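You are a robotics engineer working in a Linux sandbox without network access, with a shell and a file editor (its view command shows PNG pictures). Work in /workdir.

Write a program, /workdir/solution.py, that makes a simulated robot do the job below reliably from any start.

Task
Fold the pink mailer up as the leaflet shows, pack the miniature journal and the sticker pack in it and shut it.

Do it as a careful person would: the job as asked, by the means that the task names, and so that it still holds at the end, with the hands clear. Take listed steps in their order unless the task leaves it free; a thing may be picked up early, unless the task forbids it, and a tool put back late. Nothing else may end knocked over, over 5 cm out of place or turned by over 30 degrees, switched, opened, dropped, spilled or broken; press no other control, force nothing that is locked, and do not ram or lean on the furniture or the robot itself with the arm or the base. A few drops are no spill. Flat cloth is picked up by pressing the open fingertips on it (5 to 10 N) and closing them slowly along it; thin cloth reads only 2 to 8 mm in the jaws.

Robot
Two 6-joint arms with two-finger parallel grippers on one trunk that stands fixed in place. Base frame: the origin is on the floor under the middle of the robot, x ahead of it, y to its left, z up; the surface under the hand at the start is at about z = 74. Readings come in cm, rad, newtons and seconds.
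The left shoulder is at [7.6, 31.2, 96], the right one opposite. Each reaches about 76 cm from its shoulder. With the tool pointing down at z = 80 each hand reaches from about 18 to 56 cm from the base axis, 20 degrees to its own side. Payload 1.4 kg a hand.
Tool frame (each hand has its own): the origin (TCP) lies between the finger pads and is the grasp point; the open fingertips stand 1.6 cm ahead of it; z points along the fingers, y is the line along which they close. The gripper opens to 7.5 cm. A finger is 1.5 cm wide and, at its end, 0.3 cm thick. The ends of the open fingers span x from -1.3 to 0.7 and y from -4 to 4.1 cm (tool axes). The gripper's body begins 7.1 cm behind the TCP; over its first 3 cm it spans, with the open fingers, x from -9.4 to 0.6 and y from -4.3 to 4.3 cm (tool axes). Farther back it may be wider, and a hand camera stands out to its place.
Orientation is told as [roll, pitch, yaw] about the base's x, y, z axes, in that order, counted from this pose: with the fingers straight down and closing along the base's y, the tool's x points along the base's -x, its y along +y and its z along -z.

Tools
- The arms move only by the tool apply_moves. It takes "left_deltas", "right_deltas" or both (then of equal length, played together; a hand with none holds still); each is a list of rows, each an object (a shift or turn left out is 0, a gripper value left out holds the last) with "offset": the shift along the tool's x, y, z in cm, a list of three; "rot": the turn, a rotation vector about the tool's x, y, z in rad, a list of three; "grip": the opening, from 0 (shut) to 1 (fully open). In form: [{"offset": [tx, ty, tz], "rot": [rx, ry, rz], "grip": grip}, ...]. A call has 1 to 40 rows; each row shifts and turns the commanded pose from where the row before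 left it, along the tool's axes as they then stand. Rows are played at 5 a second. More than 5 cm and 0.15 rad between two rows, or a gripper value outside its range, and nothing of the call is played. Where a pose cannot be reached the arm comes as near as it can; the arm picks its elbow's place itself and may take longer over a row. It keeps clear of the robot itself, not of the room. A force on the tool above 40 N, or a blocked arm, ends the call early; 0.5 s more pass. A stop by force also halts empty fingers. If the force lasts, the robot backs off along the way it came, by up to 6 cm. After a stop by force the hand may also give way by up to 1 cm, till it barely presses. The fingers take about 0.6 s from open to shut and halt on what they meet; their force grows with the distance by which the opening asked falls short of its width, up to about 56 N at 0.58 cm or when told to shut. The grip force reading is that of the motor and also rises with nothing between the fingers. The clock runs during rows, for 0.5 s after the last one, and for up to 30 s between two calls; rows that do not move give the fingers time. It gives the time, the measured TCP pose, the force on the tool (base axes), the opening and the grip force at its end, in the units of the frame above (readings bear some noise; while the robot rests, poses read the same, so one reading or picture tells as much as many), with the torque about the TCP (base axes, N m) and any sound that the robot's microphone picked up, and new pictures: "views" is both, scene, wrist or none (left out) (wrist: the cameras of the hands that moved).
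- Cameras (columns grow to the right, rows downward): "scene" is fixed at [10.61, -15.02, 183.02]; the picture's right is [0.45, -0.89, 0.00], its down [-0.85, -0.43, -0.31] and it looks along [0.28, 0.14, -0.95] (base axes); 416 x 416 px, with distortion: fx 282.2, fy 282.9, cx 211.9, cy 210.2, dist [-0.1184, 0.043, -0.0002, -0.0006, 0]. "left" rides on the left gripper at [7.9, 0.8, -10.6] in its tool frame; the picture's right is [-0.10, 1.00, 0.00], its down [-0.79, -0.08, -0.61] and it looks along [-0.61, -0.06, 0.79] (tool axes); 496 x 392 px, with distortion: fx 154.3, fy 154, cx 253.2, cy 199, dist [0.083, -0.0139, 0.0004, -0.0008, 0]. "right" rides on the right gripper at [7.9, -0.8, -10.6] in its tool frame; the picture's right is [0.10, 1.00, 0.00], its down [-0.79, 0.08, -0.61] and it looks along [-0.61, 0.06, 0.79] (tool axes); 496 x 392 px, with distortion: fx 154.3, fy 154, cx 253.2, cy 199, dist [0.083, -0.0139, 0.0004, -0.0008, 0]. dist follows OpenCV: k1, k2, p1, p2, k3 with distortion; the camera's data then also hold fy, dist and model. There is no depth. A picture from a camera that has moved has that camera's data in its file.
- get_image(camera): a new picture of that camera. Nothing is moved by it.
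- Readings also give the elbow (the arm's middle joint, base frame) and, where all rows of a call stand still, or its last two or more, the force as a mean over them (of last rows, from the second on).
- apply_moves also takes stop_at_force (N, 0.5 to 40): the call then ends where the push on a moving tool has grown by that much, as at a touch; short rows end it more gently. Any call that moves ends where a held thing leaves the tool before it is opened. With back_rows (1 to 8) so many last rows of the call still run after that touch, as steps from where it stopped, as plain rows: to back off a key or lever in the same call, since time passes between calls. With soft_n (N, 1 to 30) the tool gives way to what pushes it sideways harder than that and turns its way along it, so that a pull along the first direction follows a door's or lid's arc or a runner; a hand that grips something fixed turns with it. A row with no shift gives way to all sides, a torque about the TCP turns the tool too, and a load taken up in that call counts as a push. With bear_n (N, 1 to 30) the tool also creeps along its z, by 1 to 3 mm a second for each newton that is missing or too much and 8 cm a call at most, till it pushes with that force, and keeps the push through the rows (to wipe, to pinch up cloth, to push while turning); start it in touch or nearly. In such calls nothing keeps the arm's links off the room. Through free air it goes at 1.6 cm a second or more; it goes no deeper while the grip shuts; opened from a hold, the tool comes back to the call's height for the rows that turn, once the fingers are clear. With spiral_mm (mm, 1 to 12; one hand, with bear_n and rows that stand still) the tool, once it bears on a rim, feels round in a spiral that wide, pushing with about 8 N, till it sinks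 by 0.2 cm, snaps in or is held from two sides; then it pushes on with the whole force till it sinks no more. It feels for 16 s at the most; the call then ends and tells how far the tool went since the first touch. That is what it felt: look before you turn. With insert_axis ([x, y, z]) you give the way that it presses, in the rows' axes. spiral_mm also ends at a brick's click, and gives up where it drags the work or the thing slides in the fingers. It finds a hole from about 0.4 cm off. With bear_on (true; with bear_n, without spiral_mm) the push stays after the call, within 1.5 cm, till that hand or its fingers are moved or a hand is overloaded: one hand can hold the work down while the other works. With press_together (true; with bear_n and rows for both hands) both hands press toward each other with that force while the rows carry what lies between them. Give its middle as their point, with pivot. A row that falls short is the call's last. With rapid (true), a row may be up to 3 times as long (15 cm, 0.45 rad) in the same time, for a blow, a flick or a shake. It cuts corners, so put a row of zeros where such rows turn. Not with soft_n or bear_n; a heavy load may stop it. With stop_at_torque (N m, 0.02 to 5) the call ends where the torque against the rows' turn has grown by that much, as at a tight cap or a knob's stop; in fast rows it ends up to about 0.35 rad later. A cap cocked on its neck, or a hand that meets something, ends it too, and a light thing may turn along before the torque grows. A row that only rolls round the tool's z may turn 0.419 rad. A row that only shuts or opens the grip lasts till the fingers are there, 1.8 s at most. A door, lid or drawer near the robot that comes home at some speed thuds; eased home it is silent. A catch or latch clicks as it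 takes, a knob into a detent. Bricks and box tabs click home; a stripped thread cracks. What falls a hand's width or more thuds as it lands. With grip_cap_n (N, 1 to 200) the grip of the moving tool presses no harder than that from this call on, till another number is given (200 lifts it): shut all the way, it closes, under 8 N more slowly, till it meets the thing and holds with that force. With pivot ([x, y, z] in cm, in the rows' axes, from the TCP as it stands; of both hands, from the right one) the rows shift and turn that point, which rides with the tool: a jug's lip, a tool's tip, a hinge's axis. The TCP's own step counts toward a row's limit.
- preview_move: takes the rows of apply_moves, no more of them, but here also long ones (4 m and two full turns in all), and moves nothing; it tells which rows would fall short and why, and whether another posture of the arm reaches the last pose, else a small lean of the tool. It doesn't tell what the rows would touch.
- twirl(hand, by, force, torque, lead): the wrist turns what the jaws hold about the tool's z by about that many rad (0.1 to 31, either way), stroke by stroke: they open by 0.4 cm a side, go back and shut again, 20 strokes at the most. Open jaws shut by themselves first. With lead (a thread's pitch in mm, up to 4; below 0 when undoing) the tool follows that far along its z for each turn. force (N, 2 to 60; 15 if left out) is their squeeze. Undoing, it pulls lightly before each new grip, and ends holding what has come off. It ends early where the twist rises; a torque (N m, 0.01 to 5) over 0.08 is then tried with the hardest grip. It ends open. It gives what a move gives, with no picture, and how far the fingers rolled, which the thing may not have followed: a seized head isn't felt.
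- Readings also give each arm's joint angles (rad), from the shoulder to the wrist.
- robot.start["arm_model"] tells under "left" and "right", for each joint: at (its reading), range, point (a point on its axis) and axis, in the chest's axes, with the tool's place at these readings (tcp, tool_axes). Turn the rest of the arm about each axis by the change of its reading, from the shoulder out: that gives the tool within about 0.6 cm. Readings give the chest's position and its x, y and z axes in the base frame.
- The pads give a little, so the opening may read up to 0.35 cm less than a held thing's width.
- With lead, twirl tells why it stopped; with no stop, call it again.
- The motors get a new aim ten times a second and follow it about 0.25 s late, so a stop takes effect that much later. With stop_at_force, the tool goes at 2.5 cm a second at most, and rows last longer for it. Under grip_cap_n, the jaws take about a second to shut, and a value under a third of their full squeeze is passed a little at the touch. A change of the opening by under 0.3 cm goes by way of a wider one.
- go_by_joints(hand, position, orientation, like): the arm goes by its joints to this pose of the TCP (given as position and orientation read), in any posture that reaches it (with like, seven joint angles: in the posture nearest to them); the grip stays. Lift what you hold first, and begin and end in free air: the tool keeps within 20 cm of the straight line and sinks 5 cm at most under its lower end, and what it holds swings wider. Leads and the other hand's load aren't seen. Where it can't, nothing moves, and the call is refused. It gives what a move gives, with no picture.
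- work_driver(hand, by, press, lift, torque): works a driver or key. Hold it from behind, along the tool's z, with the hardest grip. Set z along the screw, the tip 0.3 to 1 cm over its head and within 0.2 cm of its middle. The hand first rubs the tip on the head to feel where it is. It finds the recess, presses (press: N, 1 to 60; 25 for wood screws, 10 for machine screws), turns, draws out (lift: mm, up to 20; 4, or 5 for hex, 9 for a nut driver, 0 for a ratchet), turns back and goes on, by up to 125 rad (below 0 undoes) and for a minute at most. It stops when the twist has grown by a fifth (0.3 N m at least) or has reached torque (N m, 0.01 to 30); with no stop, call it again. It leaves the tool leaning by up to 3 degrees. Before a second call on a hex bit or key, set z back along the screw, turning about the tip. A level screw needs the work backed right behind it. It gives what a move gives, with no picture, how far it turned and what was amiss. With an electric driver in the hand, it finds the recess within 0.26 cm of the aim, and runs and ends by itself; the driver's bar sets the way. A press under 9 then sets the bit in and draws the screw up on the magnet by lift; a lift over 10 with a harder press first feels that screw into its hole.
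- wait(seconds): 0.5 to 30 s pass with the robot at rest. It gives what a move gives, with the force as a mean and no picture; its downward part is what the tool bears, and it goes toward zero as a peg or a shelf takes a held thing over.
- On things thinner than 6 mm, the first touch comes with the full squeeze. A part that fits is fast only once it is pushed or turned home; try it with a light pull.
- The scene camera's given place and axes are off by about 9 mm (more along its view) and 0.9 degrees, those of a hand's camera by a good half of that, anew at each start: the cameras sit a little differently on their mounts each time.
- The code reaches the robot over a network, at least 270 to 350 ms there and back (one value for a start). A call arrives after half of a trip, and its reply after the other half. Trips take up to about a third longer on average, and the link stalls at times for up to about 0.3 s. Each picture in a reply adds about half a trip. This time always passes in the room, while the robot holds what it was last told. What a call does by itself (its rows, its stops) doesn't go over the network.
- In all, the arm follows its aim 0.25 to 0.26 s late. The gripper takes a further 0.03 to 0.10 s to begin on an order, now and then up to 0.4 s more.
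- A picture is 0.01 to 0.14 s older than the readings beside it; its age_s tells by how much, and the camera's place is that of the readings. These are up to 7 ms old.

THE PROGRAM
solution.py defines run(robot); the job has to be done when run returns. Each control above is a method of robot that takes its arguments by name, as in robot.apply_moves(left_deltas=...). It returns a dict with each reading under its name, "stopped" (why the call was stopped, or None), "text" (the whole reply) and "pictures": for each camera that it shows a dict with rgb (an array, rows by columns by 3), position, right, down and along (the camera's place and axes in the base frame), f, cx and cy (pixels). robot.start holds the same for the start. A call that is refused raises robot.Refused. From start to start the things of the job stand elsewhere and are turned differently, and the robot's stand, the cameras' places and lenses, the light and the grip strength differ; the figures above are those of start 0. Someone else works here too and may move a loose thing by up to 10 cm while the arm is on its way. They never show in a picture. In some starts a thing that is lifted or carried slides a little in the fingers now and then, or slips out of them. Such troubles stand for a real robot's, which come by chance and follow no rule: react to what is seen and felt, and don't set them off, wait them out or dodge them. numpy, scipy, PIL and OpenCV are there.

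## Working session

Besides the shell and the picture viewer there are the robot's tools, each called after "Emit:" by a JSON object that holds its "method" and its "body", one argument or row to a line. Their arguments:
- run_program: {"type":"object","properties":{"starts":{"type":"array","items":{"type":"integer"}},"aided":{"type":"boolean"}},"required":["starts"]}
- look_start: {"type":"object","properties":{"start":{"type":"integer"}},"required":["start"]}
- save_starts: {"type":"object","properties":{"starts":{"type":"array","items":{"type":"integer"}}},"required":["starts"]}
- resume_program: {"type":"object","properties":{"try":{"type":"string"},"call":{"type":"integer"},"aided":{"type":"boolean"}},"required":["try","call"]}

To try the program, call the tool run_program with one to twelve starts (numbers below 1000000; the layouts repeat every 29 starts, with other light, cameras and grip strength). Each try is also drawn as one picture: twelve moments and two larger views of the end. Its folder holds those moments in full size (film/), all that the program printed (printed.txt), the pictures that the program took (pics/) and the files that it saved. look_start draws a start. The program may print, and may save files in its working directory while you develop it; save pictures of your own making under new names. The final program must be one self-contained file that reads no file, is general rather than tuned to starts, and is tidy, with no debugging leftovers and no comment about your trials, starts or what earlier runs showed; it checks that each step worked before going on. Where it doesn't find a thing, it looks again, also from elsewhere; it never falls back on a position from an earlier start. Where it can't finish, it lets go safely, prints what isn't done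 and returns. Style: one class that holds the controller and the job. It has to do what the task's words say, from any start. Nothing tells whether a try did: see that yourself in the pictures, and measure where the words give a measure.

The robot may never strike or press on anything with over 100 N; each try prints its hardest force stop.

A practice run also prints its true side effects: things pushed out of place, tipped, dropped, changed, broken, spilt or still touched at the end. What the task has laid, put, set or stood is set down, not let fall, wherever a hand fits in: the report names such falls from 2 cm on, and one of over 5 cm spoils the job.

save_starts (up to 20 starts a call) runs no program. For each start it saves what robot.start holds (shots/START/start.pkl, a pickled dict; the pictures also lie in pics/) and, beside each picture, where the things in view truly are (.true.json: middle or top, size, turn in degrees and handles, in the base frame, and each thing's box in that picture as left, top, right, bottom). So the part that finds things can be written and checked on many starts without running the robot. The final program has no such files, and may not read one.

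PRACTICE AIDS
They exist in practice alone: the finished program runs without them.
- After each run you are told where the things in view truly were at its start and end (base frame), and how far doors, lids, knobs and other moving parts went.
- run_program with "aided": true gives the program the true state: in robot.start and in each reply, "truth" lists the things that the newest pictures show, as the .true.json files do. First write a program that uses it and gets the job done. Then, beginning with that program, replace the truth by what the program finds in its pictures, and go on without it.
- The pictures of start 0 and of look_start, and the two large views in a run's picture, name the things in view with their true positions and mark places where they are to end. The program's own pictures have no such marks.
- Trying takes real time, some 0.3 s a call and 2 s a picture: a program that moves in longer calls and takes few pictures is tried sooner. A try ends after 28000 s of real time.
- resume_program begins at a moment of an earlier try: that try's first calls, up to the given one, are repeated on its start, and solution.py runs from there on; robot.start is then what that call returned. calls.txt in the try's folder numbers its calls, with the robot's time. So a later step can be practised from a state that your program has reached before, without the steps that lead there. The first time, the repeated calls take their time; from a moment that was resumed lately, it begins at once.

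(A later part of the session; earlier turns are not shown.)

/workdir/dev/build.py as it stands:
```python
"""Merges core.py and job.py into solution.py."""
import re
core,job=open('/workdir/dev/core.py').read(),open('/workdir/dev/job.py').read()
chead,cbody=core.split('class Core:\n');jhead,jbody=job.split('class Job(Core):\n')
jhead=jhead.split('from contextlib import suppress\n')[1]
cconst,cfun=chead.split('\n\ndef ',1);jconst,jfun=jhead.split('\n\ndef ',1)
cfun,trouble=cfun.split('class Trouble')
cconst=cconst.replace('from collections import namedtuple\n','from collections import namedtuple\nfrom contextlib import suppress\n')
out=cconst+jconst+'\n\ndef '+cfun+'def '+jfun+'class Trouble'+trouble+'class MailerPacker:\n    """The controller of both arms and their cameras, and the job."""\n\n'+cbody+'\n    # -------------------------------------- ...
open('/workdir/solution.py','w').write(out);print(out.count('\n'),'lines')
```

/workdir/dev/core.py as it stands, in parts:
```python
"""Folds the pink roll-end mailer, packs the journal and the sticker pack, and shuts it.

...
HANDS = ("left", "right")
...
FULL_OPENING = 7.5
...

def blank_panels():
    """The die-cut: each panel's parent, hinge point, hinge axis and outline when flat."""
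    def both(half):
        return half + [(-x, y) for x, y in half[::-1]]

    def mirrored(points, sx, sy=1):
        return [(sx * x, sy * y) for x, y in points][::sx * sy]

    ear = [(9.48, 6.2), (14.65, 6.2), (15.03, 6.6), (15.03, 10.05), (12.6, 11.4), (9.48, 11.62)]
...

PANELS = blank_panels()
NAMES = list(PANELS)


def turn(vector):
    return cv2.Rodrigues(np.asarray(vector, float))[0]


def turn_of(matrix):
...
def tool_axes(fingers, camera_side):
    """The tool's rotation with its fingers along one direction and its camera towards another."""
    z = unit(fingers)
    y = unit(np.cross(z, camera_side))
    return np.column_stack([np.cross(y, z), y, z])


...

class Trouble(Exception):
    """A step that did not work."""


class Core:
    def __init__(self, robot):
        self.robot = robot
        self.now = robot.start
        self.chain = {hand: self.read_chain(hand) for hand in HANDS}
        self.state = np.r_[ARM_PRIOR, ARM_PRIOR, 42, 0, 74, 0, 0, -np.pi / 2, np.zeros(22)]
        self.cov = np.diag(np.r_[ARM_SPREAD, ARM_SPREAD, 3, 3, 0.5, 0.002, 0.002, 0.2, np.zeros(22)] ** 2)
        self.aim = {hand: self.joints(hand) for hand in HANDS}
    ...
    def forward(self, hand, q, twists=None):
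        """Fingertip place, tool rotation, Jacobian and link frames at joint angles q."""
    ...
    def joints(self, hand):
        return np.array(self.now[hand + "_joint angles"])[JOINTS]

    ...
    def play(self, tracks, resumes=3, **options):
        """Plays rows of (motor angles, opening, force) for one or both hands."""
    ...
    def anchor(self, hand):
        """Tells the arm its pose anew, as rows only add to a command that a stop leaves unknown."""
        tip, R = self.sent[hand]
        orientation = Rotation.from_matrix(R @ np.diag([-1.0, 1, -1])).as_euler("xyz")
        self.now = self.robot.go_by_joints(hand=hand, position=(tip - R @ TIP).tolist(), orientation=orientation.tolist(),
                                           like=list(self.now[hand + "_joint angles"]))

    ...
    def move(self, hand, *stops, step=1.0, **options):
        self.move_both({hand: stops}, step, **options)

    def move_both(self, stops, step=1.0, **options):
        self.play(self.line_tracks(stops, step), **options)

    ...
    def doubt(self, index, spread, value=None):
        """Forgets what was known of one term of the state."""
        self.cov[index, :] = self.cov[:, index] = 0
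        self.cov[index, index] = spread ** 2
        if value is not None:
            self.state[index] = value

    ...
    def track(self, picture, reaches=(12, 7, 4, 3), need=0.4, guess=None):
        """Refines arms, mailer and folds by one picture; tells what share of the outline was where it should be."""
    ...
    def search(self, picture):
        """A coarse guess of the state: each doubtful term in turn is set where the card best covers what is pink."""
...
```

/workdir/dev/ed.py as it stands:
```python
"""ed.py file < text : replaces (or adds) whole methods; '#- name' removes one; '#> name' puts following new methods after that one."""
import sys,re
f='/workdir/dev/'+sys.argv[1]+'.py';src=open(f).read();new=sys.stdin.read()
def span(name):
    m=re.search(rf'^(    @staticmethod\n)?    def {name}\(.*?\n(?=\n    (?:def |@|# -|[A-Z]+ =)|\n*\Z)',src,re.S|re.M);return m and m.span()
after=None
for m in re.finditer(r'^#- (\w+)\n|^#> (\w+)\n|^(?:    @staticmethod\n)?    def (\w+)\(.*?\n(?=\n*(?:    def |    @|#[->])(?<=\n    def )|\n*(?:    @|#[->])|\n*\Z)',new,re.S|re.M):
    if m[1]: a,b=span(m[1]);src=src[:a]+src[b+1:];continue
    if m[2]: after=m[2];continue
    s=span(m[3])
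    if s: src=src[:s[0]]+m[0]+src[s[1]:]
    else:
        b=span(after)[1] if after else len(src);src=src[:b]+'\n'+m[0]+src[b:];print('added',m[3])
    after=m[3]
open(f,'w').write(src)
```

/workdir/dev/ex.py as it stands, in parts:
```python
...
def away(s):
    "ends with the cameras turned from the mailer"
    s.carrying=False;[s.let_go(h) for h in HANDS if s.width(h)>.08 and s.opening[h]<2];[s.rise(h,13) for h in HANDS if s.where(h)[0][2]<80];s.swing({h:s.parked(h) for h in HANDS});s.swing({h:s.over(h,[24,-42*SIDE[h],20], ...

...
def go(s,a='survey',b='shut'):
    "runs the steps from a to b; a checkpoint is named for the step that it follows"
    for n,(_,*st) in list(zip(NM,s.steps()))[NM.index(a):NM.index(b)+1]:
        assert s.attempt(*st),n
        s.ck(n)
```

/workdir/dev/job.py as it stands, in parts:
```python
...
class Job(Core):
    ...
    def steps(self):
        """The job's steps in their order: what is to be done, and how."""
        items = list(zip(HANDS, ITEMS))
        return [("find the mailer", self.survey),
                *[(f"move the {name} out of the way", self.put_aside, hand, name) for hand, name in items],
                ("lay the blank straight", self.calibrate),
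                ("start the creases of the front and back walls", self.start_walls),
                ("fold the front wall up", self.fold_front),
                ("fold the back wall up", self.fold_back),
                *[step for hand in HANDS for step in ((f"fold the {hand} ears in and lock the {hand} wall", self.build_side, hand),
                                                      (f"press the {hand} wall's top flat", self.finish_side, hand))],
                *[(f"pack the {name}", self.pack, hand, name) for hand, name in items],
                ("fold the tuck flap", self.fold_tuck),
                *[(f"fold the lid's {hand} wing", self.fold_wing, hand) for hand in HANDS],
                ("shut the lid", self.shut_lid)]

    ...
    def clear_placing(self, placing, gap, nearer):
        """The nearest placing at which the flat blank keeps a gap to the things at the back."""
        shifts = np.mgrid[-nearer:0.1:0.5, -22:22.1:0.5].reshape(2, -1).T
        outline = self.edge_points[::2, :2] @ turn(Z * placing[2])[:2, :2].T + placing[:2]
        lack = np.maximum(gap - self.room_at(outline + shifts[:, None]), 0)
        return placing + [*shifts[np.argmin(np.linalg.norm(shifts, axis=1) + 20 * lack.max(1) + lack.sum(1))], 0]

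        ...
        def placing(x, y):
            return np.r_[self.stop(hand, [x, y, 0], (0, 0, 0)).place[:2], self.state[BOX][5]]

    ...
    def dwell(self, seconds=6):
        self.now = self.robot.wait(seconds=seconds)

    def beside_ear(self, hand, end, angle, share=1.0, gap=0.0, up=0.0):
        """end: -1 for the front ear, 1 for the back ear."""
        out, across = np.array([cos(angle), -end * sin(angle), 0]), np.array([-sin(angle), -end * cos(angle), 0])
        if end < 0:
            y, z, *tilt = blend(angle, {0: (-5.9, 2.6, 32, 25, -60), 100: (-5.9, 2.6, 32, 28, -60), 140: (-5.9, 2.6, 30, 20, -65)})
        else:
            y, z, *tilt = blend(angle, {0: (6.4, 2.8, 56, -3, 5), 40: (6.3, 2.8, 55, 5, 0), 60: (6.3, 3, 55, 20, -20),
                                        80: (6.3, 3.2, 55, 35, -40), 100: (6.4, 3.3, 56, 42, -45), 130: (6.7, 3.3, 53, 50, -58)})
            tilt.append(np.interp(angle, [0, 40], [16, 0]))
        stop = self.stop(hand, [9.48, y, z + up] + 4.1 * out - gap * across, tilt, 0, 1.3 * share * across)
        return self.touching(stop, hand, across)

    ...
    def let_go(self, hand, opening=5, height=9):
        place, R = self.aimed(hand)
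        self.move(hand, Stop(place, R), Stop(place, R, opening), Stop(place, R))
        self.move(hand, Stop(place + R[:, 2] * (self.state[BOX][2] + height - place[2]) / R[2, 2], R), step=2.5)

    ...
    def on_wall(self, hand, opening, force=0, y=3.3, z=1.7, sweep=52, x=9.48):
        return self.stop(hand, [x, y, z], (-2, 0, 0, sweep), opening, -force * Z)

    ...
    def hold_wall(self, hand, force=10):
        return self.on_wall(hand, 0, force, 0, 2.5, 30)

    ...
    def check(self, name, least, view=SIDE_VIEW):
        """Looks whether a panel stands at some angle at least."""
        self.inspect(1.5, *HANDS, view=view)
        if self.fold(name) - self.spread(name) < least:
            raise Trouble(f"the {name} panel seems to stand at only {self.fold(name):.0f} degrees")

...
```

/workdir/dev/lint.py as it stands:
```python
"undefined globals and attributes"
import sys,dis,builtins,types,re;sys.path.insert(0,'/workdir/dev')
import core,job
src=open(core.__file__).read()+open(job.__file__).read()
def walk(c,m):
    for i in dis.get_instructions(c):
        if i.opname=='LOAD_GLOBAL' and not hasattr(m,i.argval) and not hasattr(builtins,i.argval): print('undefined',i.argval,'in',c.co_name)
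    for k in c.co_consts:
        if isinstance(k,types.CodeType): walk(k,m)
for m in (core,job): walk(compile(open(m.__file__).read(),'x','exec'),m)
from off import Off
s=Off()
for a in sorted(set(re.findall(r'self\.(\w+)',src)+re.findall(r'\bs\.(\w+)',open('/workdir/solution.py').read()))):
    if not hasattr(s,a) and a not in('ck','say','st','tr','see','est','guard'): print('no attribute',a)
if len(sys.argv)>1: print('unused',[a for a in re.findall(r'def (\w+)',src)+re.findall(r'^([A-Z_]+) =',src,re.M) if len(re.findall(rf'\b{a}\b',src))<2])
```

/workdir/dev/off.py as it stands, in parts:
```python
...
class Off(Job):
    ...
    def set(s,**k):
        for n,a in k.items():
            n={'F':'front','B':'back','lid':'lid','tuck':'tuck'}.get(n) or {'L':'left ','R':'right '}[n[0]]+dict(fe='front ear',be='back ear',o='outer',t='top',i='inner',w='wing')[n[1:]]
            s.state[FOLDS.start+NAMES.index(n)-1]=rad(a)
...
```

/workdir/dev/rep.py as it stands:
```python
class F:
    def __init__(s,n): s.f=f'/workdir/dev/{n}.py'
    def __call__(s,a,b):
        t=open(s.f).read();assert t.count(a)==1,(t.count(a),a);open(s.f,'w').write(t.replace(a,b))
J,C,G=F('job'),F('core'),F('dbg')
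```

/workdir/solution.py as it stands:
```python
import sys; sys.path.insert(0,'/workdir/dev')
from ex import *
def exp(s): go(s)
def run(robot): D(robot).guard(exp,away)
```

```bash
cd /workdir; cd dev; python3 - <<'E'
from rep import *
J("AHEAD + skew]), 2.5, 0) for skew in (0, 0.09, 0.18, 0.27)]\n","AHEAD + skew]), gap, 0)\n                   for gap, skew in ((2.5, 0), (2, 0.045), (1.2, 0.09))]\n")
J("self.clear_placing(placing, 2, 4) if u else start","self.clear_placing(placing, 2 if u < 1 else 1.2, 4) if u else start")
E
cd ..; python3 dev/ed.py core <<'E'
    def rows_left(self, tracks, first, reason, resumes):
        """What remains to play after a stop that did no harm: card leaving open jaws, or a jolt of a hand at rest."""
        everything = {hand: [(self.aim[hand], self.opening[hand], self.force[hand])] for hand in HANDS} | tracks
        for hand in HANDS if self.now["stopped"] else tracks:
            self.aim[hand], self.behind[hand], self.force[hand] = self.joints(hand), False, np.zeros(3)
            self.sent[hand] = self.forward(hand, self.aim[hand])[:2]
        stop = re.search(r"stopped in row (\d+) \((\w+) hand", reason)
        if stop and resumes and stop[2] != self.carrying:
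            rests = {hand: track[min(first + int(stop[1]), len(track)) - 1:] for hand, track in everything.items()}
            if "left the tool" in reason and resumes < RESUMES:
                self.now = self.robot.apply_moves(**{stop[2] + "_deltas": [dict(grip=grip_of(rests[stop[2]][0][1]))]})
            if "left the tool" in reason or np.array_equal(everything[stop[2]][0][0], everything[stop[2]][-1][0]):
                return {hand: [(*rest[0][:2], rest[0][2] * share) for share in (0, 0.3, 0.7)] + rest for hand, rest in rests.items()}
        for hand in set(HANDS) - set(tracks) if self.now["stopped"] else tracks:
            self.anchor(hand)
        raise Trouble(f"a move ended early ({reason})")
E
python3 dev/ed.py job <<'E'
    def finish_side(self, hand):
        """Presses the tops of the locked walls flat and lets go of the tray."""
        locked = HANDS[:HANDS.index(hand) + 1]
        if not self.failures:
            for holder in locked[:-1]:
                self.move(holder, self.hold_wall(holder, 0), self.on_wall(holder, 1.6, 0, 0, 2.5, 30), self.on_wall(holder, 1.6, 0, 0, 2.5, 30))
                self.move(holder, self.on_wall(holder, 1.6, 0, 3.5, 2.4), *[self.on_wall(holder, 1.6, force) for force in (0, 7, 14)], step=0.4)
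            self.move_both({own: [self.on_wall(own, 1.6, 18), self.on_wall(own, 1.6, 22)] for own in locked})
            self.dwell(4)
            self.move_both({own: [self.on_wall(own, 1.6, 10), self.on_wall(own, 1.6), self.on_wall(own, 1.6, 0, 0, 2.5, 30)] for own in locked}, step=0.4)
            self.let_go(hand)
            self.let_go(OTHER[hand])
        self.check("back", 75)
E
cd dev; python3 - <<'E'
from rep import *
C("def play(self, tracks, resumes=3, **options):","def play(self, tracks, resumes=RESUMES, **options):")
C("CARD = 0.17\n","RESUMES = 4\nCARD = 0.17\n")
C("grip=float(np.clip(opening / FULL_OPENING, 0, 1)))","grip=grip_of(opening))")
C("def tool_axes(","def grip_of(opening):\n    return float(np.clip(opening / FULL_OPENING, 0, 1))\n\n\ndef tool_axes(")
E
cd ..; python3 dev/lint.py; grep -h "CK sideL" runs/095_start24/log.txt runs/095_start19/log.txt | cut -c1-30; dev/X 095_start24 sideL ,away <<E
def exp(s): go(s,'lockR','sideR')
E
```

```text
[291] CK sideL t 679.9 real 60
[272] CK sideL t 621.1 real 57
```

Emit:
{"method": "resume_program", "body": {
  "try": "095_start24",
  "call": 291,
  "aided": true
}}

```text
start 24: the program ran to its end; ended at 829 s after 55 calls; force stops 0; side effects: none; picture: runs/096_start24/film.png
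truly, at the start (base frame, cm): pink mailer middle [46.7, 14.2, 74.1], turned -157.0 degrees; miniature journal middle [43.5, 35.7, 74.9], turned -124.0 degrees; pink mailer inside top [46.8, 13.8, 74.3], turned -157.0 degrees; sticker pack middle [41.0, -27.1, 74.8], turned 163.0 degrees; pink mailer right inner wall middle [28.9, 6.6, 74.1], turned to -0.0 degrees (shut 90.0, open 0.0); pink mailer right wall top middle [31.9, 7.9, 74.1], turned to -0.0 degrees (shut 90.0, open 0.0); pink mailer right back ear middle [38.9, 1.4, 74.1], turned to 0.0 degrees (shut 90.0, open 0.0); pink mailer right outer wall middle [34.9, 9.2, 74.1], turned to -0.0 degrees (shut 90.0, open 0.0); pink mailer right lid wing middle [43.6, -6.3, 74.1], turned to 0.0 degrees (shut 90.0, open 0.0); pink mailer right front ear middle [32.1, 17.5, 74.1], turned to -0.0 degrees (shut 90.0, open 0.0); pink mailer back wall middle [50.1, 6.0, 74.1], turned to -0.0 degrees (shut 90.0, open 0.0); pink mailer lid middle [53.5, -1.9, 74.1], turned to -0.0 degrees (shut 90.0, open 0.0); pink mailer tuck flap middle [56.8, -9.6, 74.1], turned to -0.0 degrees (shut 90.0, open 0.0); pink mailer front wall middle [43.2, 22.3, 74.1], turned to 0.0 degrees (shut 90.0, open 0.0); pink mailer left lid wing middle [63.6, 2.2, 74.1], turned to 0.0 degrees (shut 90.0, open 0.0); pink mailer left back ear middle [61.2, 10.9, 74.1], turned to 0.0 degrees (shut 90.0, open 0.0)
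truly, at the end (base frame, cm): pink mailer middle [39.8, -0.4, 74.1], turned -89.0 degrees; miniature journal middle [42.5, 44.1, 74.9], turned -88.0 degrees; pink mailer inside top [40.2, -0.4, 74.3], turned -89.0 degrees; sticker pack middle [43.2, -41.5, 74.8], turned 89.0 degrees; pink mailer right wall top middle [40.0, -9.9, 80.1], turned to 89.6 degrees (shut 90.0, open 0.0); pink mailer right lid wing middle [47.0, -11.1, 85.9], turned to 0.3 degrees (shut 90.0, open 0.0); pink mailer left wall top middle [39.7, 9.2, 80.1], turned to 90.1 degrees (shut 90.0, open 0.0); pink mailer left lid wing middle [46.1, 10.6, 85.9], turned to 13.0 degrees (shut 90.0, open 0.0); pink mailer right inner wall middle [40.0, -9.5, 77.2], turned to 89.7 degrees (shut 90.0, open 0.0); pink mailer left outer wall middle [39.7, 9.5, 77.1], turned to 89.5 degrees (shut 90.0, open 0.0)
truly, parts that move: pink mailer right inner wall turns from 90 (shut) to 0 (open) degrees: -0 at the start, -0 to 110.5 on the way, 89.7 at the end; pink mailer right wall top turns from 90 (shut) to 0 (open) degrees: -0 at the start, -0 to 90.7 on the way, 89.6 at the end; pink mailer right back ear turns from 90 (shut) to 0 (open) degrees: 0 at the start, -11 to 168.6 on the way, 89.6 at the end; pink mailer right outer wall turns from 90 (shut) to 0 (open) degrees: -0 at the start, -0.1 to 90.5 on the way, 89.5 at the end; pink mailer right lid wing turns from 90 (shut) to 0 (open) degrees: 0 at the start, 0 to 0.4 on the way, 0.3 at the end; pink mailer right front ear turns from 90 (shut) to 0 (open) degrees: -0 at the start, -11 to 139 on the way, 89.5 at the end; pink mailer back wall turns from 90 (shut) to 0 (open) degrees: -0 at the start, -0.4 to 111.7 on the way, 84.6 at the end; pink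 mailer lid turns from 90 (shut) to 0 (open) degrees: -0 at the start, -0 to 14.4 on the way, 0.5 at the end
```

```bash
cd /workdir; sed -n '/seat_tabs/,/CK sideR/p' runs/096_start24/log.txt | grep -Ev "glance|let_go|inspect" | awk '!/seat_tabs:67[4-7]/' | cut -c1-175
```

```text
[325] . seat_tabs:670 R(8.4 3.0 1.8) e(-0.1 -0.6 -0.3) f(0 2 -1) w3.56/1.2 | Ri=63
[326] TEXT stopped in row 9 (right hand): the held thing left the tool; the commanded pose is now the measured one
[327] . play:274 L(-9.5 0.0 2.3) f(-0 -1 -12) w0.86/54.3 R(9.7 3.3 2.1) e(0.2 -0.2 -0.3) w0.96/4.7 | Rt=70 Ri=110
[327] . seat_tabs:671 R(9.7 3.3 2.1) e(0.2 -0.2 -0.3) w0.96/4.7 | 
[328] . seat_tabs:672 R(9.6 3.2 2.1) w0.86/53.9 | 
[331] TEXT heard: click, click
[331] . seat_tabs:678 R(9.6 2.5 1.1) e(0.1 -0.8 -0.5) f(1 1 -13) w0.96/5.4 | Rt=81 Ri=100
[332] . seat_tabs:679 R(9.5 2.5 1.1) e(-0.0 -0.8 -0.6) f(1 1 -13) w1.55/0.0 | Rt=89 Ri=91
[332] CK lockR t 791.5 real 107 M(39.9 -0.4 0.1 -89.0 0.0) J(42.5 44.1 0.9 -88.0 0.0) P(43.2 -41.5 0.8 89.0 0.0) B=84 Lfe=90 Lbe=90 Lo=90 Lt=82 Li=98 Lw=13 Rfe=90 Rbe=90 Ro=90
[333] . finish_side:739 L(-9.7 -1.0 2.0) e(-0.2 -1.0 -0.5) w1.55/0.0 | 
[334] . finish_side:740 L(-9.6 2.7 1.2) e(-0.1 -0.6 -0.5) f(-0 1 -14) w1.55/0.0 | 
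[335] . finish_side:741 L(-9.6 2.6 1.0) e(-0.1 -0.7 -0.7) f(-1 0 -21) w1.55/0.1 R(9.5 2.4 0.9) e(0.1 -0.9 -0.8) f(1 1 -21) w1.55/0.0 | Lt=90 Li=90
[336] . dwell | 
[337] . finish_side:743 L(-9.3 0.1 2.5) w1.55/0.1 R(9.4 0.3 2.8) w1.55/0.0 | 
[344] CK sideR t 818.2 real 123 M(39.8 -0.4 0.1 -89.0 0.0) P(43.2 -41.5 0.8 89.0 0.0) Lfe=90 Lbe=90 Lo=90 Lt=90 Li=89 Lw=13 Rbe=90 Ro=90 Rt=90 Ri=90
```

```bash
cd /workdir; python3 dev/build.py; for m in black yapf autopep8 ruff pycodestyle pyflakes; do python3 -c "import $m" 2>/dev/null && echo $m; done; python3 - <<'E'
import ast
src=open('solution.py').read();t=ast.parse(src)
print(' '.join(n.name for n in t.body if isinstance(n,ast.FunctionDef) and not ast.get_docstring(n)))
c=[n for n in t.body if isinstance(n,ast.ClassDef)][-1]
print(' '.join(n.name+('' if ast.get_docstring(n) else '*') for n in c.body if isinstance(n,ast.FunctionDef)))
import re
print([n.name for n in c.body if isinstance(n,ast.FunctionDef) and len(re.findall(r'self\.'+n.name+r'\b',src))==0])
L=[len(l) for l in src.split('\n')];print([(w,sum(l>w for l in L)) for w in (100,120,130,140)])
E
cat dev/lint.py
```

```text
1682 lines
turn turn_of unit grip_of sample sin cos run
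__init__* read_chain* forward gravity true_forward solve* inverse posture read_pose* joints* where* aimed* width* play rows_left lead learn_servo joint_miss* felt row* anchor line_tracks joint_track* move* move_both* swing* grip* settle build_blank box_pose* panel_poses* at in_box* fold* expect* spread* doubt may_have_slid* first_hit given_mount* given_camera* snap camera* behind_gripper top_view pinkness* edge_normals* finger_edges* fit_mount edge_geometry match_edges edge_jacobian track search on_blank guess_blank find_blank* item_cells find_item map_table room_at* stop over parked* in_reach stretched steps do_job attempt withdraw set_down* back_off* step_aside* overview survey track_blank clear_placing seek_item at_item* best_grasp clearance pull_item pick touch_down release* put_aside carry pack lies_inside* drag_blank square_up calibrate place_of* pressing* press* rise* scoop_side side_is_lifted* turned at_side* pinch_side crank_front start_back start_walls fold_front* fold_back* reaching* behind_lid* before_front* dwell* beside_ear fold_ear* touching on_side hold_front* astray* centre_tray let_go* stand_back* rolling* roll_side on_wall* seat_tabs hold_wall* clear_wing* hold_side build_side finish_side on_lid lean* on_tuck* hold_tuck* fold_tuck* steady_lid inspect glance* check leave_tuck* beside_wing* fold_wing* brace* round_corner over_lid* raise_lid bend_tuck shut_lid* tipped astride*
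['__init__', 'felt', 'do_job']
[(100, 238), (120, 76), (130, 32), (140, 15)]
"undefined globals and attributes"
import sys,dis,builtins,types,re;sys.path.insert(0,'/workdir/dev')
import core,job
src=open(core.__file__).read()+open(job.__file__).read()
def walk(c,m):
    for i in dis.get_instructions(c):
        if i.opname=='LOAD_GLOBAL' and not hasattr(m,i.argval) and not hasattr(builtins,i.argval): print('undefined',i.argval,'in',c.co_name)
    for k in c.co_consts:
        if isinstance(k,types.CodeType): walk(k,m)
for m in (core,job): walk(compile(open(m.__file__).read(),'x','exec'),m)
from off import Off
s=Off()
for a in sorted(set(re.findall(r'self\.(\w+)',src)+re.findall(r'\bs\.(\w+)',open('/workdir/solution.py').read()))):
    if not hasattr(s,a) and a not in('ck','say','st','tr','see','est','guard'): print('no attribute',a)
if len(sys.argv)>1: print('unused',[a for a in re.findall(r'def (\w+)',src)+re.findall(r'^([A-Z_]+) =',src,re.M) if len(re.findall(rf'\b{a}\b',src))<2])
```

```bash
cd /workdir; cp dev/core.py dev/core_old.py; cp dev/job.py dev/job_old.py; cat > /tmp/tidy.py <<'E'
import ast,re
src=open('/workdir/solution.py').read();lines=src.split('\n');t=ast.parse(src)
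c=[n for n in t.body if isinstance(n,ast.ClassDef)][-1]
def text(n): return '\n'.join(lines[min([n.lineno]+[d.lineno for d in n.decorator_list])-1:n.end_lineno])
M={n.name:text(n) for n in c.body if isinstance(n,ast.FunctionDef)}
Fn={n.name:text(n) for n in t.body if isinstance(n,ast.FunctionDef)}
DOC=dict(
read_chain="An arm's joints and tool, in the base frame.",
solve="The joint angles near q that give a pose, or None.",
read_pose="A hand's pose as the robot tells it.",
where="Where a hand truly is.",
aimed="Where a hand is meant to be.",
joint_miss="How far each joint is from its aim.",
row="The row that takes an arm's command on to a new aim, or as far that way as one row may go.",
joint_track="Rows that turn all joints evenly to a stop.",
move="Leads one hand through stops, by so many cm a row.",
swing="Takes one or both hands through free air to a stop each.",
panel_poses="The shift and the rotation that take each panel from the flat blank to its place in the base frame.",
in_box="A pose in the mailer's frame.",
fold="The degrees by which a panel is folded against the one that it hangs on.",
expect="Sets what a fold is taken to be, and how surely, until it is seen again.",
spread="By how many degrees a fold is in doubt.",
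may_have_slid="Adds doubt to the mailer's placing.",
given_mount="A hand's camera in the tool's frame, as the robot tells it.",
camera="The true pose of the camera that took a picture.",
pinkness="How much colours look like the card in a camera, from 0 to 1.",
edge_normals="Pixels of points on an outline, the outline's outward normals there, and which are in the picture.",
finger_edges="Points on the fingers' outer edges in the tool's frame, with their tangents and outward directions.",
find_blank="Looks for the flat blank all over a picture; tells whether it was found.",
room_at="How far points are from the things at the back of the table.",
parked="A stop high up and clear of the work.",
set_down="Puts an item that a hand still holds on the table, beside the mailer.",
back_off="Opens a hand a little and draws it back along its fingers.",
step_aside="Takes a hand out to its own side of the mailer.",
at_item="A stop that grasps an item across its width, with the fingertips at a height over the table.",
release="Opens the jaws and lifts the cap on their force.",
lies_inside="Looks whether an item is in the tray.",
place_of="Where a hand's fingertips are in the mailer's frame, with x towards the hand's own side.",
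pressing="Stops that set the shut fingertips on the card and build up a force.",
press="Holds the card down at a spot.",
rise="Takes the force off and lifts a hand straight up to a height over the table.",
side_is_lifted="Looks whether the blank's left end stands high enough for a finger to get under it.",
at_side="A stop for the left hand's lower fingertip at the blank's left end.",
fold_front="Pushes the front wall well past upright, so that it springs back to about upright.",
fold_back="Pushes the back wall, by the lid, well past upright.",
reaching="A stop in the mailer's frame, stretched if need be.",
behind_lid="A stop for the left hand under the lid, with the back wall at an angle and a moment (N m) on its crease.",
before_front="A stop for the left hand against the front wall at an angle, with a share of the force that bends it.",
dwell="Holds still while a crease sets.",
fold_ear="Swings an ear in far enough to stay there.",
hold_front="Takes the tray by its front wall, brings it to its place and holds it down there.",
astray="Whether the mailer has got away from its place.",
let_go="Opens the jaws and draws a hand back along its fingers, up to a height over the table.",
stand_back="Nudges the back wall upright, so that its ear is in the side wall's way no longer.",
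rolling="The stop for one of the rows that roll a side.",
on_wall="A stop with the jaws astride a side wall, so deep that the gripper's rail can bear on its top.",
hold_wall="A stop that grips a finished side wall at its middle.",
clear_wing="Pushes a wing of the lid back, out of the side wall's way.",
lean="The degrees by which the lid leans forwards from upright.",
on_tuck="A stop with the jaws astride the tuck flap, for a lean of the lid and a bend of the flap.",
hold_tuck="Grips the tuck flap from the side.",
fold_tuck="Bends the tuck flap forwards while the other hand holds the tray.",
glance="Tracks the mailer in a new picture; tells how well it fits.",
leave_tuck="Lets go of the tuck flap, with the lid upright.",
beside_wing="A stop behind a wing of the lid at an angle, with a share of the force that bends it.",
fold_wing="Swings a wing in against the lid while the other hand holds the lid.",
brace="A stop behind the back wall.",
over_lid="A stop with one fingertip pressing on the lid.",
shut_lid="Leads the tuck flap in behind the front wall and presses the lid home.",
astride="A stop with the two fingertips at these x and z.",
beside_ear="A stop behind the front (end -1) or back (end 1) ear at an angle, with a share of the force that bends it.",
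)
M['beside_ear']=M['beside_ear'].replace('        """end: -1 for the front ear, 1 for the back ear."""\n','')
for n,d in DOC.items(): M[n]=re.sub(r'(    def \w+\(.*\):\n)',lambda m:m[1]+f'        """{d}"""\n',M[n],count=1)
S={
'the job':'steps do_job attempt withdraw set_down back_off step_aside',
'finding the blank and laying it straight':'survey overview clear_placing calibrate square_up drag_blank astray',
'the front and back walls':'start_walls pinch_side scoop_side side_is_lifted at_side crank_front start_back fold_front before_front fold_back behind_lid',
'the ears and the side walls':'build_side hold_front hold_side fold_ear beside_ear stand_back clear_wing roll_side rolling on_side astride seat_tabs finish_side on_wall hold_wall',
'the journal and the sticker pack':'put_aside pack lies_inside pick seek_item best_grasp pull_item carry at_item',
'the lid':'fold_tuck hold_tuck leave_tuck on_tuck fold_wing steady_lid beside_wing shut_lid bend_tuck raise_lid round_corner over_lid brace on_lid lean',
'checks':'check inspect glance centre_tray',
'stops':'at in_box place_of stop over parked reaching stretched touching turned tipped in_reach clearance',
'moves':'move move_both swing grip release press pressing touch_down rise let_go dwell settle',
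'driving the soft arms':'line_tracks joint_track play rows_left row anchor lead learn_servo joint_miss',
"the arms' model":'read_chain forward gravity true_forward solve inverse posture read_pose joints width where aimed',
"the mailer's model":'build_blank box_pose panel_poses fold spread expect doubt may_have_slid first_hit on_blank',
'the cameras':'snap camera given_camera given_mount fit_mount finger_edges edge_normals behind_gripper top_view pinkness',
'seeing the mailer':'find_blank guess_blank track_blank track search match_edges edge_geometry edge_jacobian',
'seeing the items and the table':'find_item item_cells map_table room_at',
}
used=set(' '.join(S.values()).split());print('left out',set(M)-used)
body=M['__init__']+''.join(f"\n\n    # {'-'*64} {k}\n\n"+'\n\n'.join(M[n] for n in v.split()) for k,v in S.items())
head=open('/tmp/head.py').read()
funs='\n\n\n'.join(Fn[n] for n in 'sin cos blend unit turn turn_of grip_of tool_axes tilted middle_of project sample chroma'.split())
out=head+'\n\n'+Fn['blank_panels']+'\n\n\nPANELS = blank_panels()\nNAMES = list(PANELS)\n\n\n'+funs+'\n\n\nclass Trouble(Exception):\n    """A step that did not work."""\n\n\nclass MailerPacker:\n    """The controller of both arms and their cameras, and the job."""\n\n'+body+'\n\n\n'+Fn['run']+'\n'
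open('/workdir/dev/packer.py','w').write(out)
E
cat > /tmp/head.py <<'E'
"""Folds the pink roll-end mailer, packs the journal and the sticker pack in it, and shuts it.

One Kalman filter holds the errors of both arms, the mailer's pose and the angles of its creases; it is fed with
the card's outline in the hand cameras' pictures. The arms are soft, so a force is exerted by aiming beyond the
card, and each crease is bent well past its angle, since card springs back.

Lengths are in cm, forces in N, folds and tilts in degrees, and other angles in radians. The mailer's frame has its
origin on the table under the middle of the floor panel, x towards its right wall, y towards its lid and z up.
A placing is (x, y, yaw) on the table; the bench is the placing at which the mailer is worked on. A hand's pose
is the pair (place of the shut fingertips, rotation of the tool).
"""
import re
from collections import namedtuple
from contextlib import suppress

import cv2
import numpy as np
from scipy.optimize import least_squares
from scipy.spatial.transform import Rotation

X, Y, Z = np.eye(3)
HANDS = ("left", "right")
SIDE = {"left": -1, "right": 1}
OTHER = {"left": "right", "right": "left"}

# A waypoint: the fingertips' place, the tool's rotation, the opening, and the force to exert there.
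Stop = namedtuple("Stop", "place axes opening force", defaults=(None, np.zeros(3)))

ITEMS = {"journal": np.array([5.4, 7.8, 1.8]), "sticker pack": np.array([5.0, 7.0, 1.6])}
CARD = 0.17  # the card's thickness
AHEAD = -np.pi / 2  # the mailer's yaw with its lid away from the robot
DRAG = 5  # the force with which a fingertip presses on the blank to slide it
ATTEMPTS = 4  # of each step
RESUMES = 4  # of a move that is stopped harmlessly
WIDE = (24, 12, 7, 4, 3)  # the reaches, in pixels, of a wide search for the card's outline
CELL = 0.25  # the size of a cell of the table's map
TABLE = np.stack(np.meshgrid(np.arange(0, 92, CELL), np.arange(-72, 72, CELL), indexing="ij"), -1)

# The hand's shape in the tool's axes. TIP is counted from the TCP, and the rest from TIP.
TIP = np.array([0.1, 0.0, 1.6])
TOUCH = 0.22  # the height of TIP over what the fingertips touch
FULL_OPENING = 7.5
FINGER_OUTLINE = np.array([[0.65, 0.165, 1.6], [0.69, 0.627, -1.07], [0.76, 2.24, -5.0]]) - TIP
GRIPPER_OUTLINE = np.array([[0.55, 6.5, -10], [0.55, 6.5, -6.6], [0.55, 2.5, -6.5], [0.55, 0.9, -2.7],
                            [0.55, 0.4, 0.2], [0.55, 0, 0.3]])
HAND_HULL = np.array([[0, 0, 0], [-9.5, 5, -8], [-9.5, -5, -8], [0.6, 5, -8], [0.6, -5, -8], [-9.5, 5, -12],
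                      [-9.5, -5, -12], [11.5, 0, -14.5], [-8, 3.5, -22], [-8, -3.5, -22], [-1, 3.5, -22],
                      [-1, -3.5, -22]])

# An arm's six joints among its seven readings, a middling posture, and how the joints follow their commands.
JOINTS = [0, 1, 3, 4, 5, 6]
READY = [0.3, 0.6, 1.6, 0.6, 1.57, 0]
JOINT_DRAG = np.array([0.0065, 0.006, 0.005, 0.014, 0.014, 0.016])
JOINT_DRAG_PER_LOAD = np.array([0, 0.0021, 0.003, 0.005, 0, 0])
JOINT_BIAS_PER_LOAD = np.array([0, -0.0003, -0.00055, -0.006, -0.01, 0])
JOINT_SCATTER = np.array([0.003, 0.006, 0.005, 0.009, 0.007, 0.008])
JOINT_STIFFNESS = np.array([80, 80, 80, 10, 10, 10])
JOINT_LAG = np.array([0, 0, 0, 0.5, 0.5, 0.5])

# The filter's state: each arm's error terms, the mailer's pose, its folds, and a hand's slack in one picture.
ARM = {"left": slice(0, 60), "right": slice(60, 120)}
BOX, FOLDS, SLACK = slice(120, 126), slice(126, 142), slice(142, 148)
PLACING = [120, 121, 125]

# An arm's error terms: joint zeros, sag, play, and a small twist at each joint and at the tool.
ARM_PRIOR = np.r_[[0] * 6, 0, 0, 0, 0.008, 0.015, 0, -0.002, -0.001, -0.001, -0.002, -0.003, -0.004, [0] * 42]
ARM_SPREAD = np.r_[0.012, 0.015, 0.015, 0.04, 0.04, 0.04, 0, 0.002, 0.002, 0.008, 0.008, 0, [0.0015] * 3, [0.0025] * 3,
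                   ([0.1] * 3 + [0.004] * 3) * 6, [0.25] * 3, [0.01] * 3]

# Views, each as the fingertips' place and then the tilt. The first two sets tell the most about an arm's errors.
FIRST_VIEWS = [(12, 0, 18, 0, 5, 10), (15, 0, 11, 55, 20, 20), (12, -1, 12, 50, 50, -60), (0, 7, 10, 0, 40, -60),
               (23, -2, 16, 0, 20, -70)]
CLOSE_VIEWS = [(23, -2, 9, 10, 20, -50), (-1, -1, 5, 10, 15, 20), (12, -6, 10, 0, 50, 60), (6, 10, 6, 25, 50, 40),
               (20, 1, 10, 50, 5, 70), (19, -9, 17, 25, 25, 70), (10, -11, 8, 30, 0, 90), (3, -3, 6, 40, 35, -40),
               (14, 2, 10, 55, -5, -60), (12, -1, 11, 60, 35, -70)]
SIDE_VIEW, FRONT_VIEW, LID_VIEW = (19, 0, 12, 10, 0, 75), (17, -3, 12, 20, 10, 0), (19, 1, 12, 30, 25, 0)

# Rows for rolling a side: where its three panels point, how far along the inner wall the inner fingertip lies,
# the x and z of the outer fingertip, and the push. A side whose top crease is bent is lifted by its outer wall.
LIFT_STRAIGHT = [((20, 45, 45), 2.6), ((45, 74, 79), 2.9), ((70, 101, 107), 3.2, (13.2, 6.8)),
                 ((86, 118, 125), 3.8, (11.7, 6.1))]
LIFT_CREASED = [((22, 22, 22), -0.2, None, 2), ((45, 45, 45), -1, None, 2), ((65, 65, 65), -1.3, None, 1.5),
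                ((84, 84, 84), -1.3), ((84, 100, 110), 0, (11, 5.6)), ((86, 122, 132), 3.8, (10.9, 5.5))]
ROLL = [((88, 146, 156), 4.3, (10.8, 5), 1.5), ((88, 170, 185), 4.3, (10.6, 4.3), 2.5),
        ((88, 175, 200), 4.3, (10.4, 4), 3), ((88, 175, 215), 4.3, (10.3, 3.3), 3),
        ((89, 175, 228), 4.3, (10.2, 2.8), 3)]

# Rows for shutting: the back wall's fold, the lid's lean, the flap's bend, how far along the flap the fingertip lies,
# the hand's tilt, the other finger's gap to the lid, and the push.
SHUTTING = [(84, 3, 76, 4.1, 20, 0.8, (-0.3, -2.5)), (87, 10, 90, 3.9, 20, 0.5, (0.3, -3.5)),
            (90, 20, 105, 3.7, 25, 0.2, (1.8, -3.7)), (90, 36, 116, 3.5, 30, 0, (2.8, -4)),
            (90, 50, 120, 3.4, 36, 0, (3, -3.5)), (90, 60, 119, 3.2, 42, 0, (2.8, -3)),
            (90, 66, 116, 3, 42, 0, (2.6, -3)), (90, 70, 110, 2.8, 38, 0, (2, -2.5))]
E
python3 /tmp/tidy.py; awk 'length>120{print NR": "$0}' dev/packer.py | sed -E 's/: +/: /'
```

```text
left out {'__init__', 'felt'}
117: "tuck": ("lid", (0, 23.25), (1, 0), both([(8.33, 23.25), (8.33, 27.0), (8.0, 27.95), (7.35, 28.55), (6.4, 28.8)])),
178: return turn(X * forward) @ turn(Y * inward * SIDE[hand]) @ turn(Z * spin * SIDE[hand]) @ turn(X * sweep) @ tool_axes(-Z, -Y)
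253: *[step for hand in HANDS for step in ((f"fold the {hand} ears in and lock the {hand} wall", self.build_side, hand),
267: print("Not done: " + "; ".join(step[0] for step in steps) + "." if steps else "The mailer is folded, packed and shut.")
311: self.move(hand, self.stop(hand, [21, y, max(z, 9)], (0, 0, 0), self.opening[hand])._replace(axes=self.aimed(hand)[1]),
383: self.swing({hand: self.over(hand, [40, np.clip(self.state[BOX][1], -8, 12) - 15 * SIDE[hand], 16], (18, 5, 0)) for hand in HANDS})
407: self.swing({hand: self.stretched(hand, own[0]._replace(place=own[0].place + 4 * Z)) for hand, own in stops.items()})
416: self.move_both({hand: [end._replace(force=-DRAG * Z), end._replace(force=0 * Z), Stop(end.place + 3 * Z, end.axes)]
441: self.swing({"left": self.stop("left", [25, 0, 7], (15, 0, 0), 6), "right": self.stop("right", [3, 0, 9], (35, 0, 0))})
448: self.move("left", *[self.at_side(*at) for at in ((24.5, 0.55, 6), (20.1, 0.55, 6), (19.6, 2, 4), (19.4, 3, 1.5), (19.4, 3, 0))])
454: """Trails a fingertip over the table against the side's edge and carries it up by friction, till a crease gives."""
461: self.move(hand, at(22.15, 0, 6), at(22.15, 0.4, 6), at(22, 1.6, 6.5, 0.5), at(21.6, 3.1, 7, 1.1), at(21, 4.5, 7.5, 1.8), at(20, 5.6, 7.5, 3))
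471: return self.on_side(*np.cumsum([self.fold("left " + name) for name in ("outer", "top", "inner")]), 5.75)[1] > 1.3
478: """Starts the front crease: one hand holds the front wall down while the other swings the rest of the blank up."""
481: self.move("left", *[self.turned(self.at_side(19.4, 3, 0, min(a / 8, 3)), -5.9, a) for a in (10, 20, 30, 40, 50, 58)])
484: self.move("left", *[self.turned(self.at_side(*at), -5.9, 25) for at in ((19.4, 3, 3), (20, 1.2, 3), (25.5, 1.2, 3))])
493: self.move("left", *[at(19, *place, crease=-5.9) for place in ((16.5, 0.5, 5), (12, 0, 5), (11.2, 1.2, 1))], step=1.5)
499: self.move_both({"right": self.pressing("right", [-2, -1.5], (30, 15, 0), -18 * Z), "left": [at(20, force=1)] * 5}, step=0.6)
514: self.swing({"left": self.stop("left", [14, -6, 12], (20, 10, 60)), "right": self.stop("right", [5, 0.5, 10], (31, 3, 0))})
533: return self.stop("left", place, (np.interp(angle, [10, 90], [12, 25]), np.interp(angle, [10, 100], [14, 30]), 90), 0, share * force)
542: self.swing({"left": self.stop("left", [19, 0, 12], (45, 0, 0)), "right": self.stop("right", [16, -2, 9], (50, 0, 0))})
546: self.move("left", *[self.behind_lid(a, np.interp(a, [start + 12, start + 55, 140], [0, 0.2, 0.28])) for a in part], step=1.5)
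556: return self.reaching("left", [x, 5.9, 0] + R @ [0, radius, -0.7], (inward, 0, 0), 0, R @ Z * 100 * moment / radius)
622: self.beside_ear(hand, end, 0, 0, 1.7, 0 if end > 0 else 4.5), self.beside_ear(hand, end, 0, 0, 1.7), step=2)
626: self.move(hand, *[self.beside_ear(hand, end, a, 0) for a in (140, 120, 105, 90, 75, 60)], self.stop(hand, [17.5, 0, 5], (45, 15, -15)), step=1.5)
633: y, z, *tilt = blend(angle, {0: (-5.9, 2.6, 32, 25, -60), 100: (-5.9, 2.6, 32, 28, -60), 140: (-5.9, 2.6, 30, 20, -65)})
636: 80: (6.3, 3.2, 55, 35, -40), 100: (6.4, 3.3, 56, 42, -45), 130: (6.7, 3.3, 53, 50, -58)})
695: """Squeezes the rolled wall, then presses its top with the gripper's rail till the tabs click into their slots."""
697: self.move(hand, self.on_wall(hand, 4, 0, -1.2, 2.8, 28, 8.3), self.on_wall(hand, 3.6, 0, 3.6, 2.1, x=8.5), step=0.6)
716: self.move(holder, self.hold_wall(holder, 0), self.on_wall(holder, 1.6, 0, 0, 2.5, 30), self.on_wall(holder, 1.6, 0, 0, 2.5, 30))
717: self.move(holder, self.on_wall(holder, 1.6, 0, 3.5, 2.4), *[self.on_wall(holder, 1.6, force) for force in (0, 7, 14)], step=0.4)
720: self.move_both({own: [self.on_wall(own, 1.6, 10), self.on_wall(own, 1.6), self.on_wall(own, 1.6, 0, 0, 2.5, 30)] for own in locked}, step=0.4)
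739: goal = max((goal + Z * flip for flip in (0, 0.5, -0.5, np.pi)), key=lambda end: min(self.in_reach(hand, self.at_item(end, sweep, 6, 0)), 0.1))
812: view = self.over(hand, [np.clip(x - 1, 28, 44), -aside * SIDE[hand], 14], (5, np.clip(1.5 * (x - 48), 0, 30), 0))
841: self.move(hand, Stop(start, R), Stop(start, R, 0, -5 * Z), Stop(start, R, 0, force), Stop(end, R, 0, force), Stop(end, R), Stop(end + 5 * Z, R))
853: return Stop(np.r_[placing[:2], self.state[BOX][2] + height + 0.5 * abs(R[2, 0])] + 0.5 * R[:, 2] * [1, 1, 0], R, opening)
888: self.move(hand, self.on_tuck(hand, 0, 58, 4, x=12, beyond=7), self.on_tuck(hand, 0, 58, 4, x=18, beyond=7.5), step=2)
908: self.move(hand, *[self.beside_wing(hand, a, 0) for a in (150, 135, 120, 100, 80, 60)], self.stop(hand, [20, 0, 14], (45, 20, 0)), step=1.5)
922: tilt = blend(angle, {0: (62, 0, 0, 18), 40: (58, 15, -10, 0), 70: (52, 40, -35, 0), 100: (42, 58, -55, 0), 140: (30, 60, -55, 0)})
932: self.move("left", self.stop("left", [21, 4, 9], (50, 0, 0)), self.brace("left", 17, 2.5), self.brace("left", gap=1.5), step=2)
944: self.move("left", self.brace("left"), self.brace("left", gap=1.5), self.brace("left", 17, 2.5), self.stop("left", [21, 4, 9], (50, 0, 0)), step=1.5)
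957: stop, brace = self.round_corner("right", *pose), self.brace("left", force=np.interp(pose[0], [0, 45], [0, 2.5]))
971: return self.reaching("right", [x, *self.on_lid(lean, 11.45, 75, 3.2)], (60, 20, 90), 0, [0, force * cos(lean), force * sin(lean)])
1026: self.cov[FOLDS, FOLDS] += np.diag([np.radians(2) ** 2 * (name in ("front", "back", "lid") and self.spread(name) > 0) for name in NAMES[1:]])
1069: return self.at(mirror * place + lift * Z + R[:, 1] * SIDE[hand] * finger * opening / 2, R, opening, mirror * force)
1108: return -1 if q is None else min(*(q - limits[:, 0] - [0.1, 0.1, 0.42, 0.1, 0.16, 0.1]), *(limits[:, 1] - q - [0.1, 0.1, 0.3, 0.1, 0.16, 0.1]))
1114: return min(np.maximum(points[:, 0] - 15.5, heights - 22).min(), (self.room_at(points) - 0.5 + 0.15 * heights).min(),
1148: return [self.stop(hand, [*spot, z], tilt, 0, np.multiply(force, share), True) for z, share in ((0.3, 0), (CARD, 0), (CARD, 0.3), (CARD, 0.7), (CARD, 1))]
1158: self.move(hand, Stop(place, R), Stop(place + 0.5 * Z, R), Stop(np.r_[place[:2], self.state[BOX][2] + height], R), step=2.5)
1192: ways = {hand: (stop.place - last[hand].place, turn_of(last[hand].axes.T @ stop.axes)) for hand, stop in zip(stops, leg)}
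1200: q = self.posture(hand, (old.place + shift * u, old.axes @ turn(twist * u)), track[-1][0] if track else self.aim[hand])
1201: track.append((q, old.opening + (stop.opening - old.opening) * u, old.force + (stop.force - old.force) * u))
1224: rows[hand + "_deltas"].append(self.row(hand, this[0] + JOINT_LAG * (following[0] - this[0]), *this[1:]))
1228: reason = self.now["stopped"] or "".join(f"{key}: {value}" for key, value in self.now.items() if "out of reach" in key)
1244: return {hand: [(*rest[0][:2], rest[0][2] * share) for share in (0, 0.3, 0.7)] + rest for hand, rest in rests.items()}
1266: self.now = self.robot.go_by_joints(hand=hand, position=(tip - R @ TIP).tolist(), orientation=orientation.tolist(),
1472: picture.update(hand=hand, q=self.joints(hand) if q is None else q, heading=self.heading[hand].copy(), width=self.width(hand))
1497: reds = [np.log(cv2.GaussianBlur(picture["rgb"][..., 0].astype(np.float32), (0, 0), 0.7) + 10) for picture in pictures]
1536: points, tangents, outward = points + [FINGER_OUTLINE[0] * [1, 0, 1]] * 3, tangents + [[0, 1, 0]] * 3, outward + [[0, 0, 1]] * 3
1553: aside, along, jaw = np.abs(place[1] + share * rays[..., 1]), place[2] + share * rays[..., 2], picture["width"] / 2
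1562: return sample(cv2.GaussianBlur(picture["rgb"], (0, 0), 0.8), pixels), seen & ~self.behind_gripper(picture, camera, points)
1586: evidence, around = (2.0 * pink - seen)[::4, ::4].astype(np.float32), np.moveaxis(np.mgrid[-30:31, -30:31], 0, -1)
1635: gripper = project(picture, self.mount[picture["hand"]], np.r_[GRIPPER_OUTLINE, GRIPPER_OUTLINE[::-1] * [1, -1, 1]])[0]
1649: guess[index] = max(guess[index] + scale * spreads[index] * np.linspace(-1, 1, 13), key=lambda value: score(index, value))
1675: share = ((window - outside[:, None]) * contrast[:, None]).sum(2) / (((inside - outside) * contrast).sum(1)[:, None] + 1e-3)
1676: found = pixels[index] + normals[index] * (offsets[best] + 0.5 * np.clip(share, -0.2, 1.2).sum(1) - 0.25)[:, None]
1728: fit = min((least_squares(misses, [*cells.mean(0), yaw], loss="soft_l1", f_scale=0.3) for yaw in (0, 0.8, 1.6, 2.4)),
```

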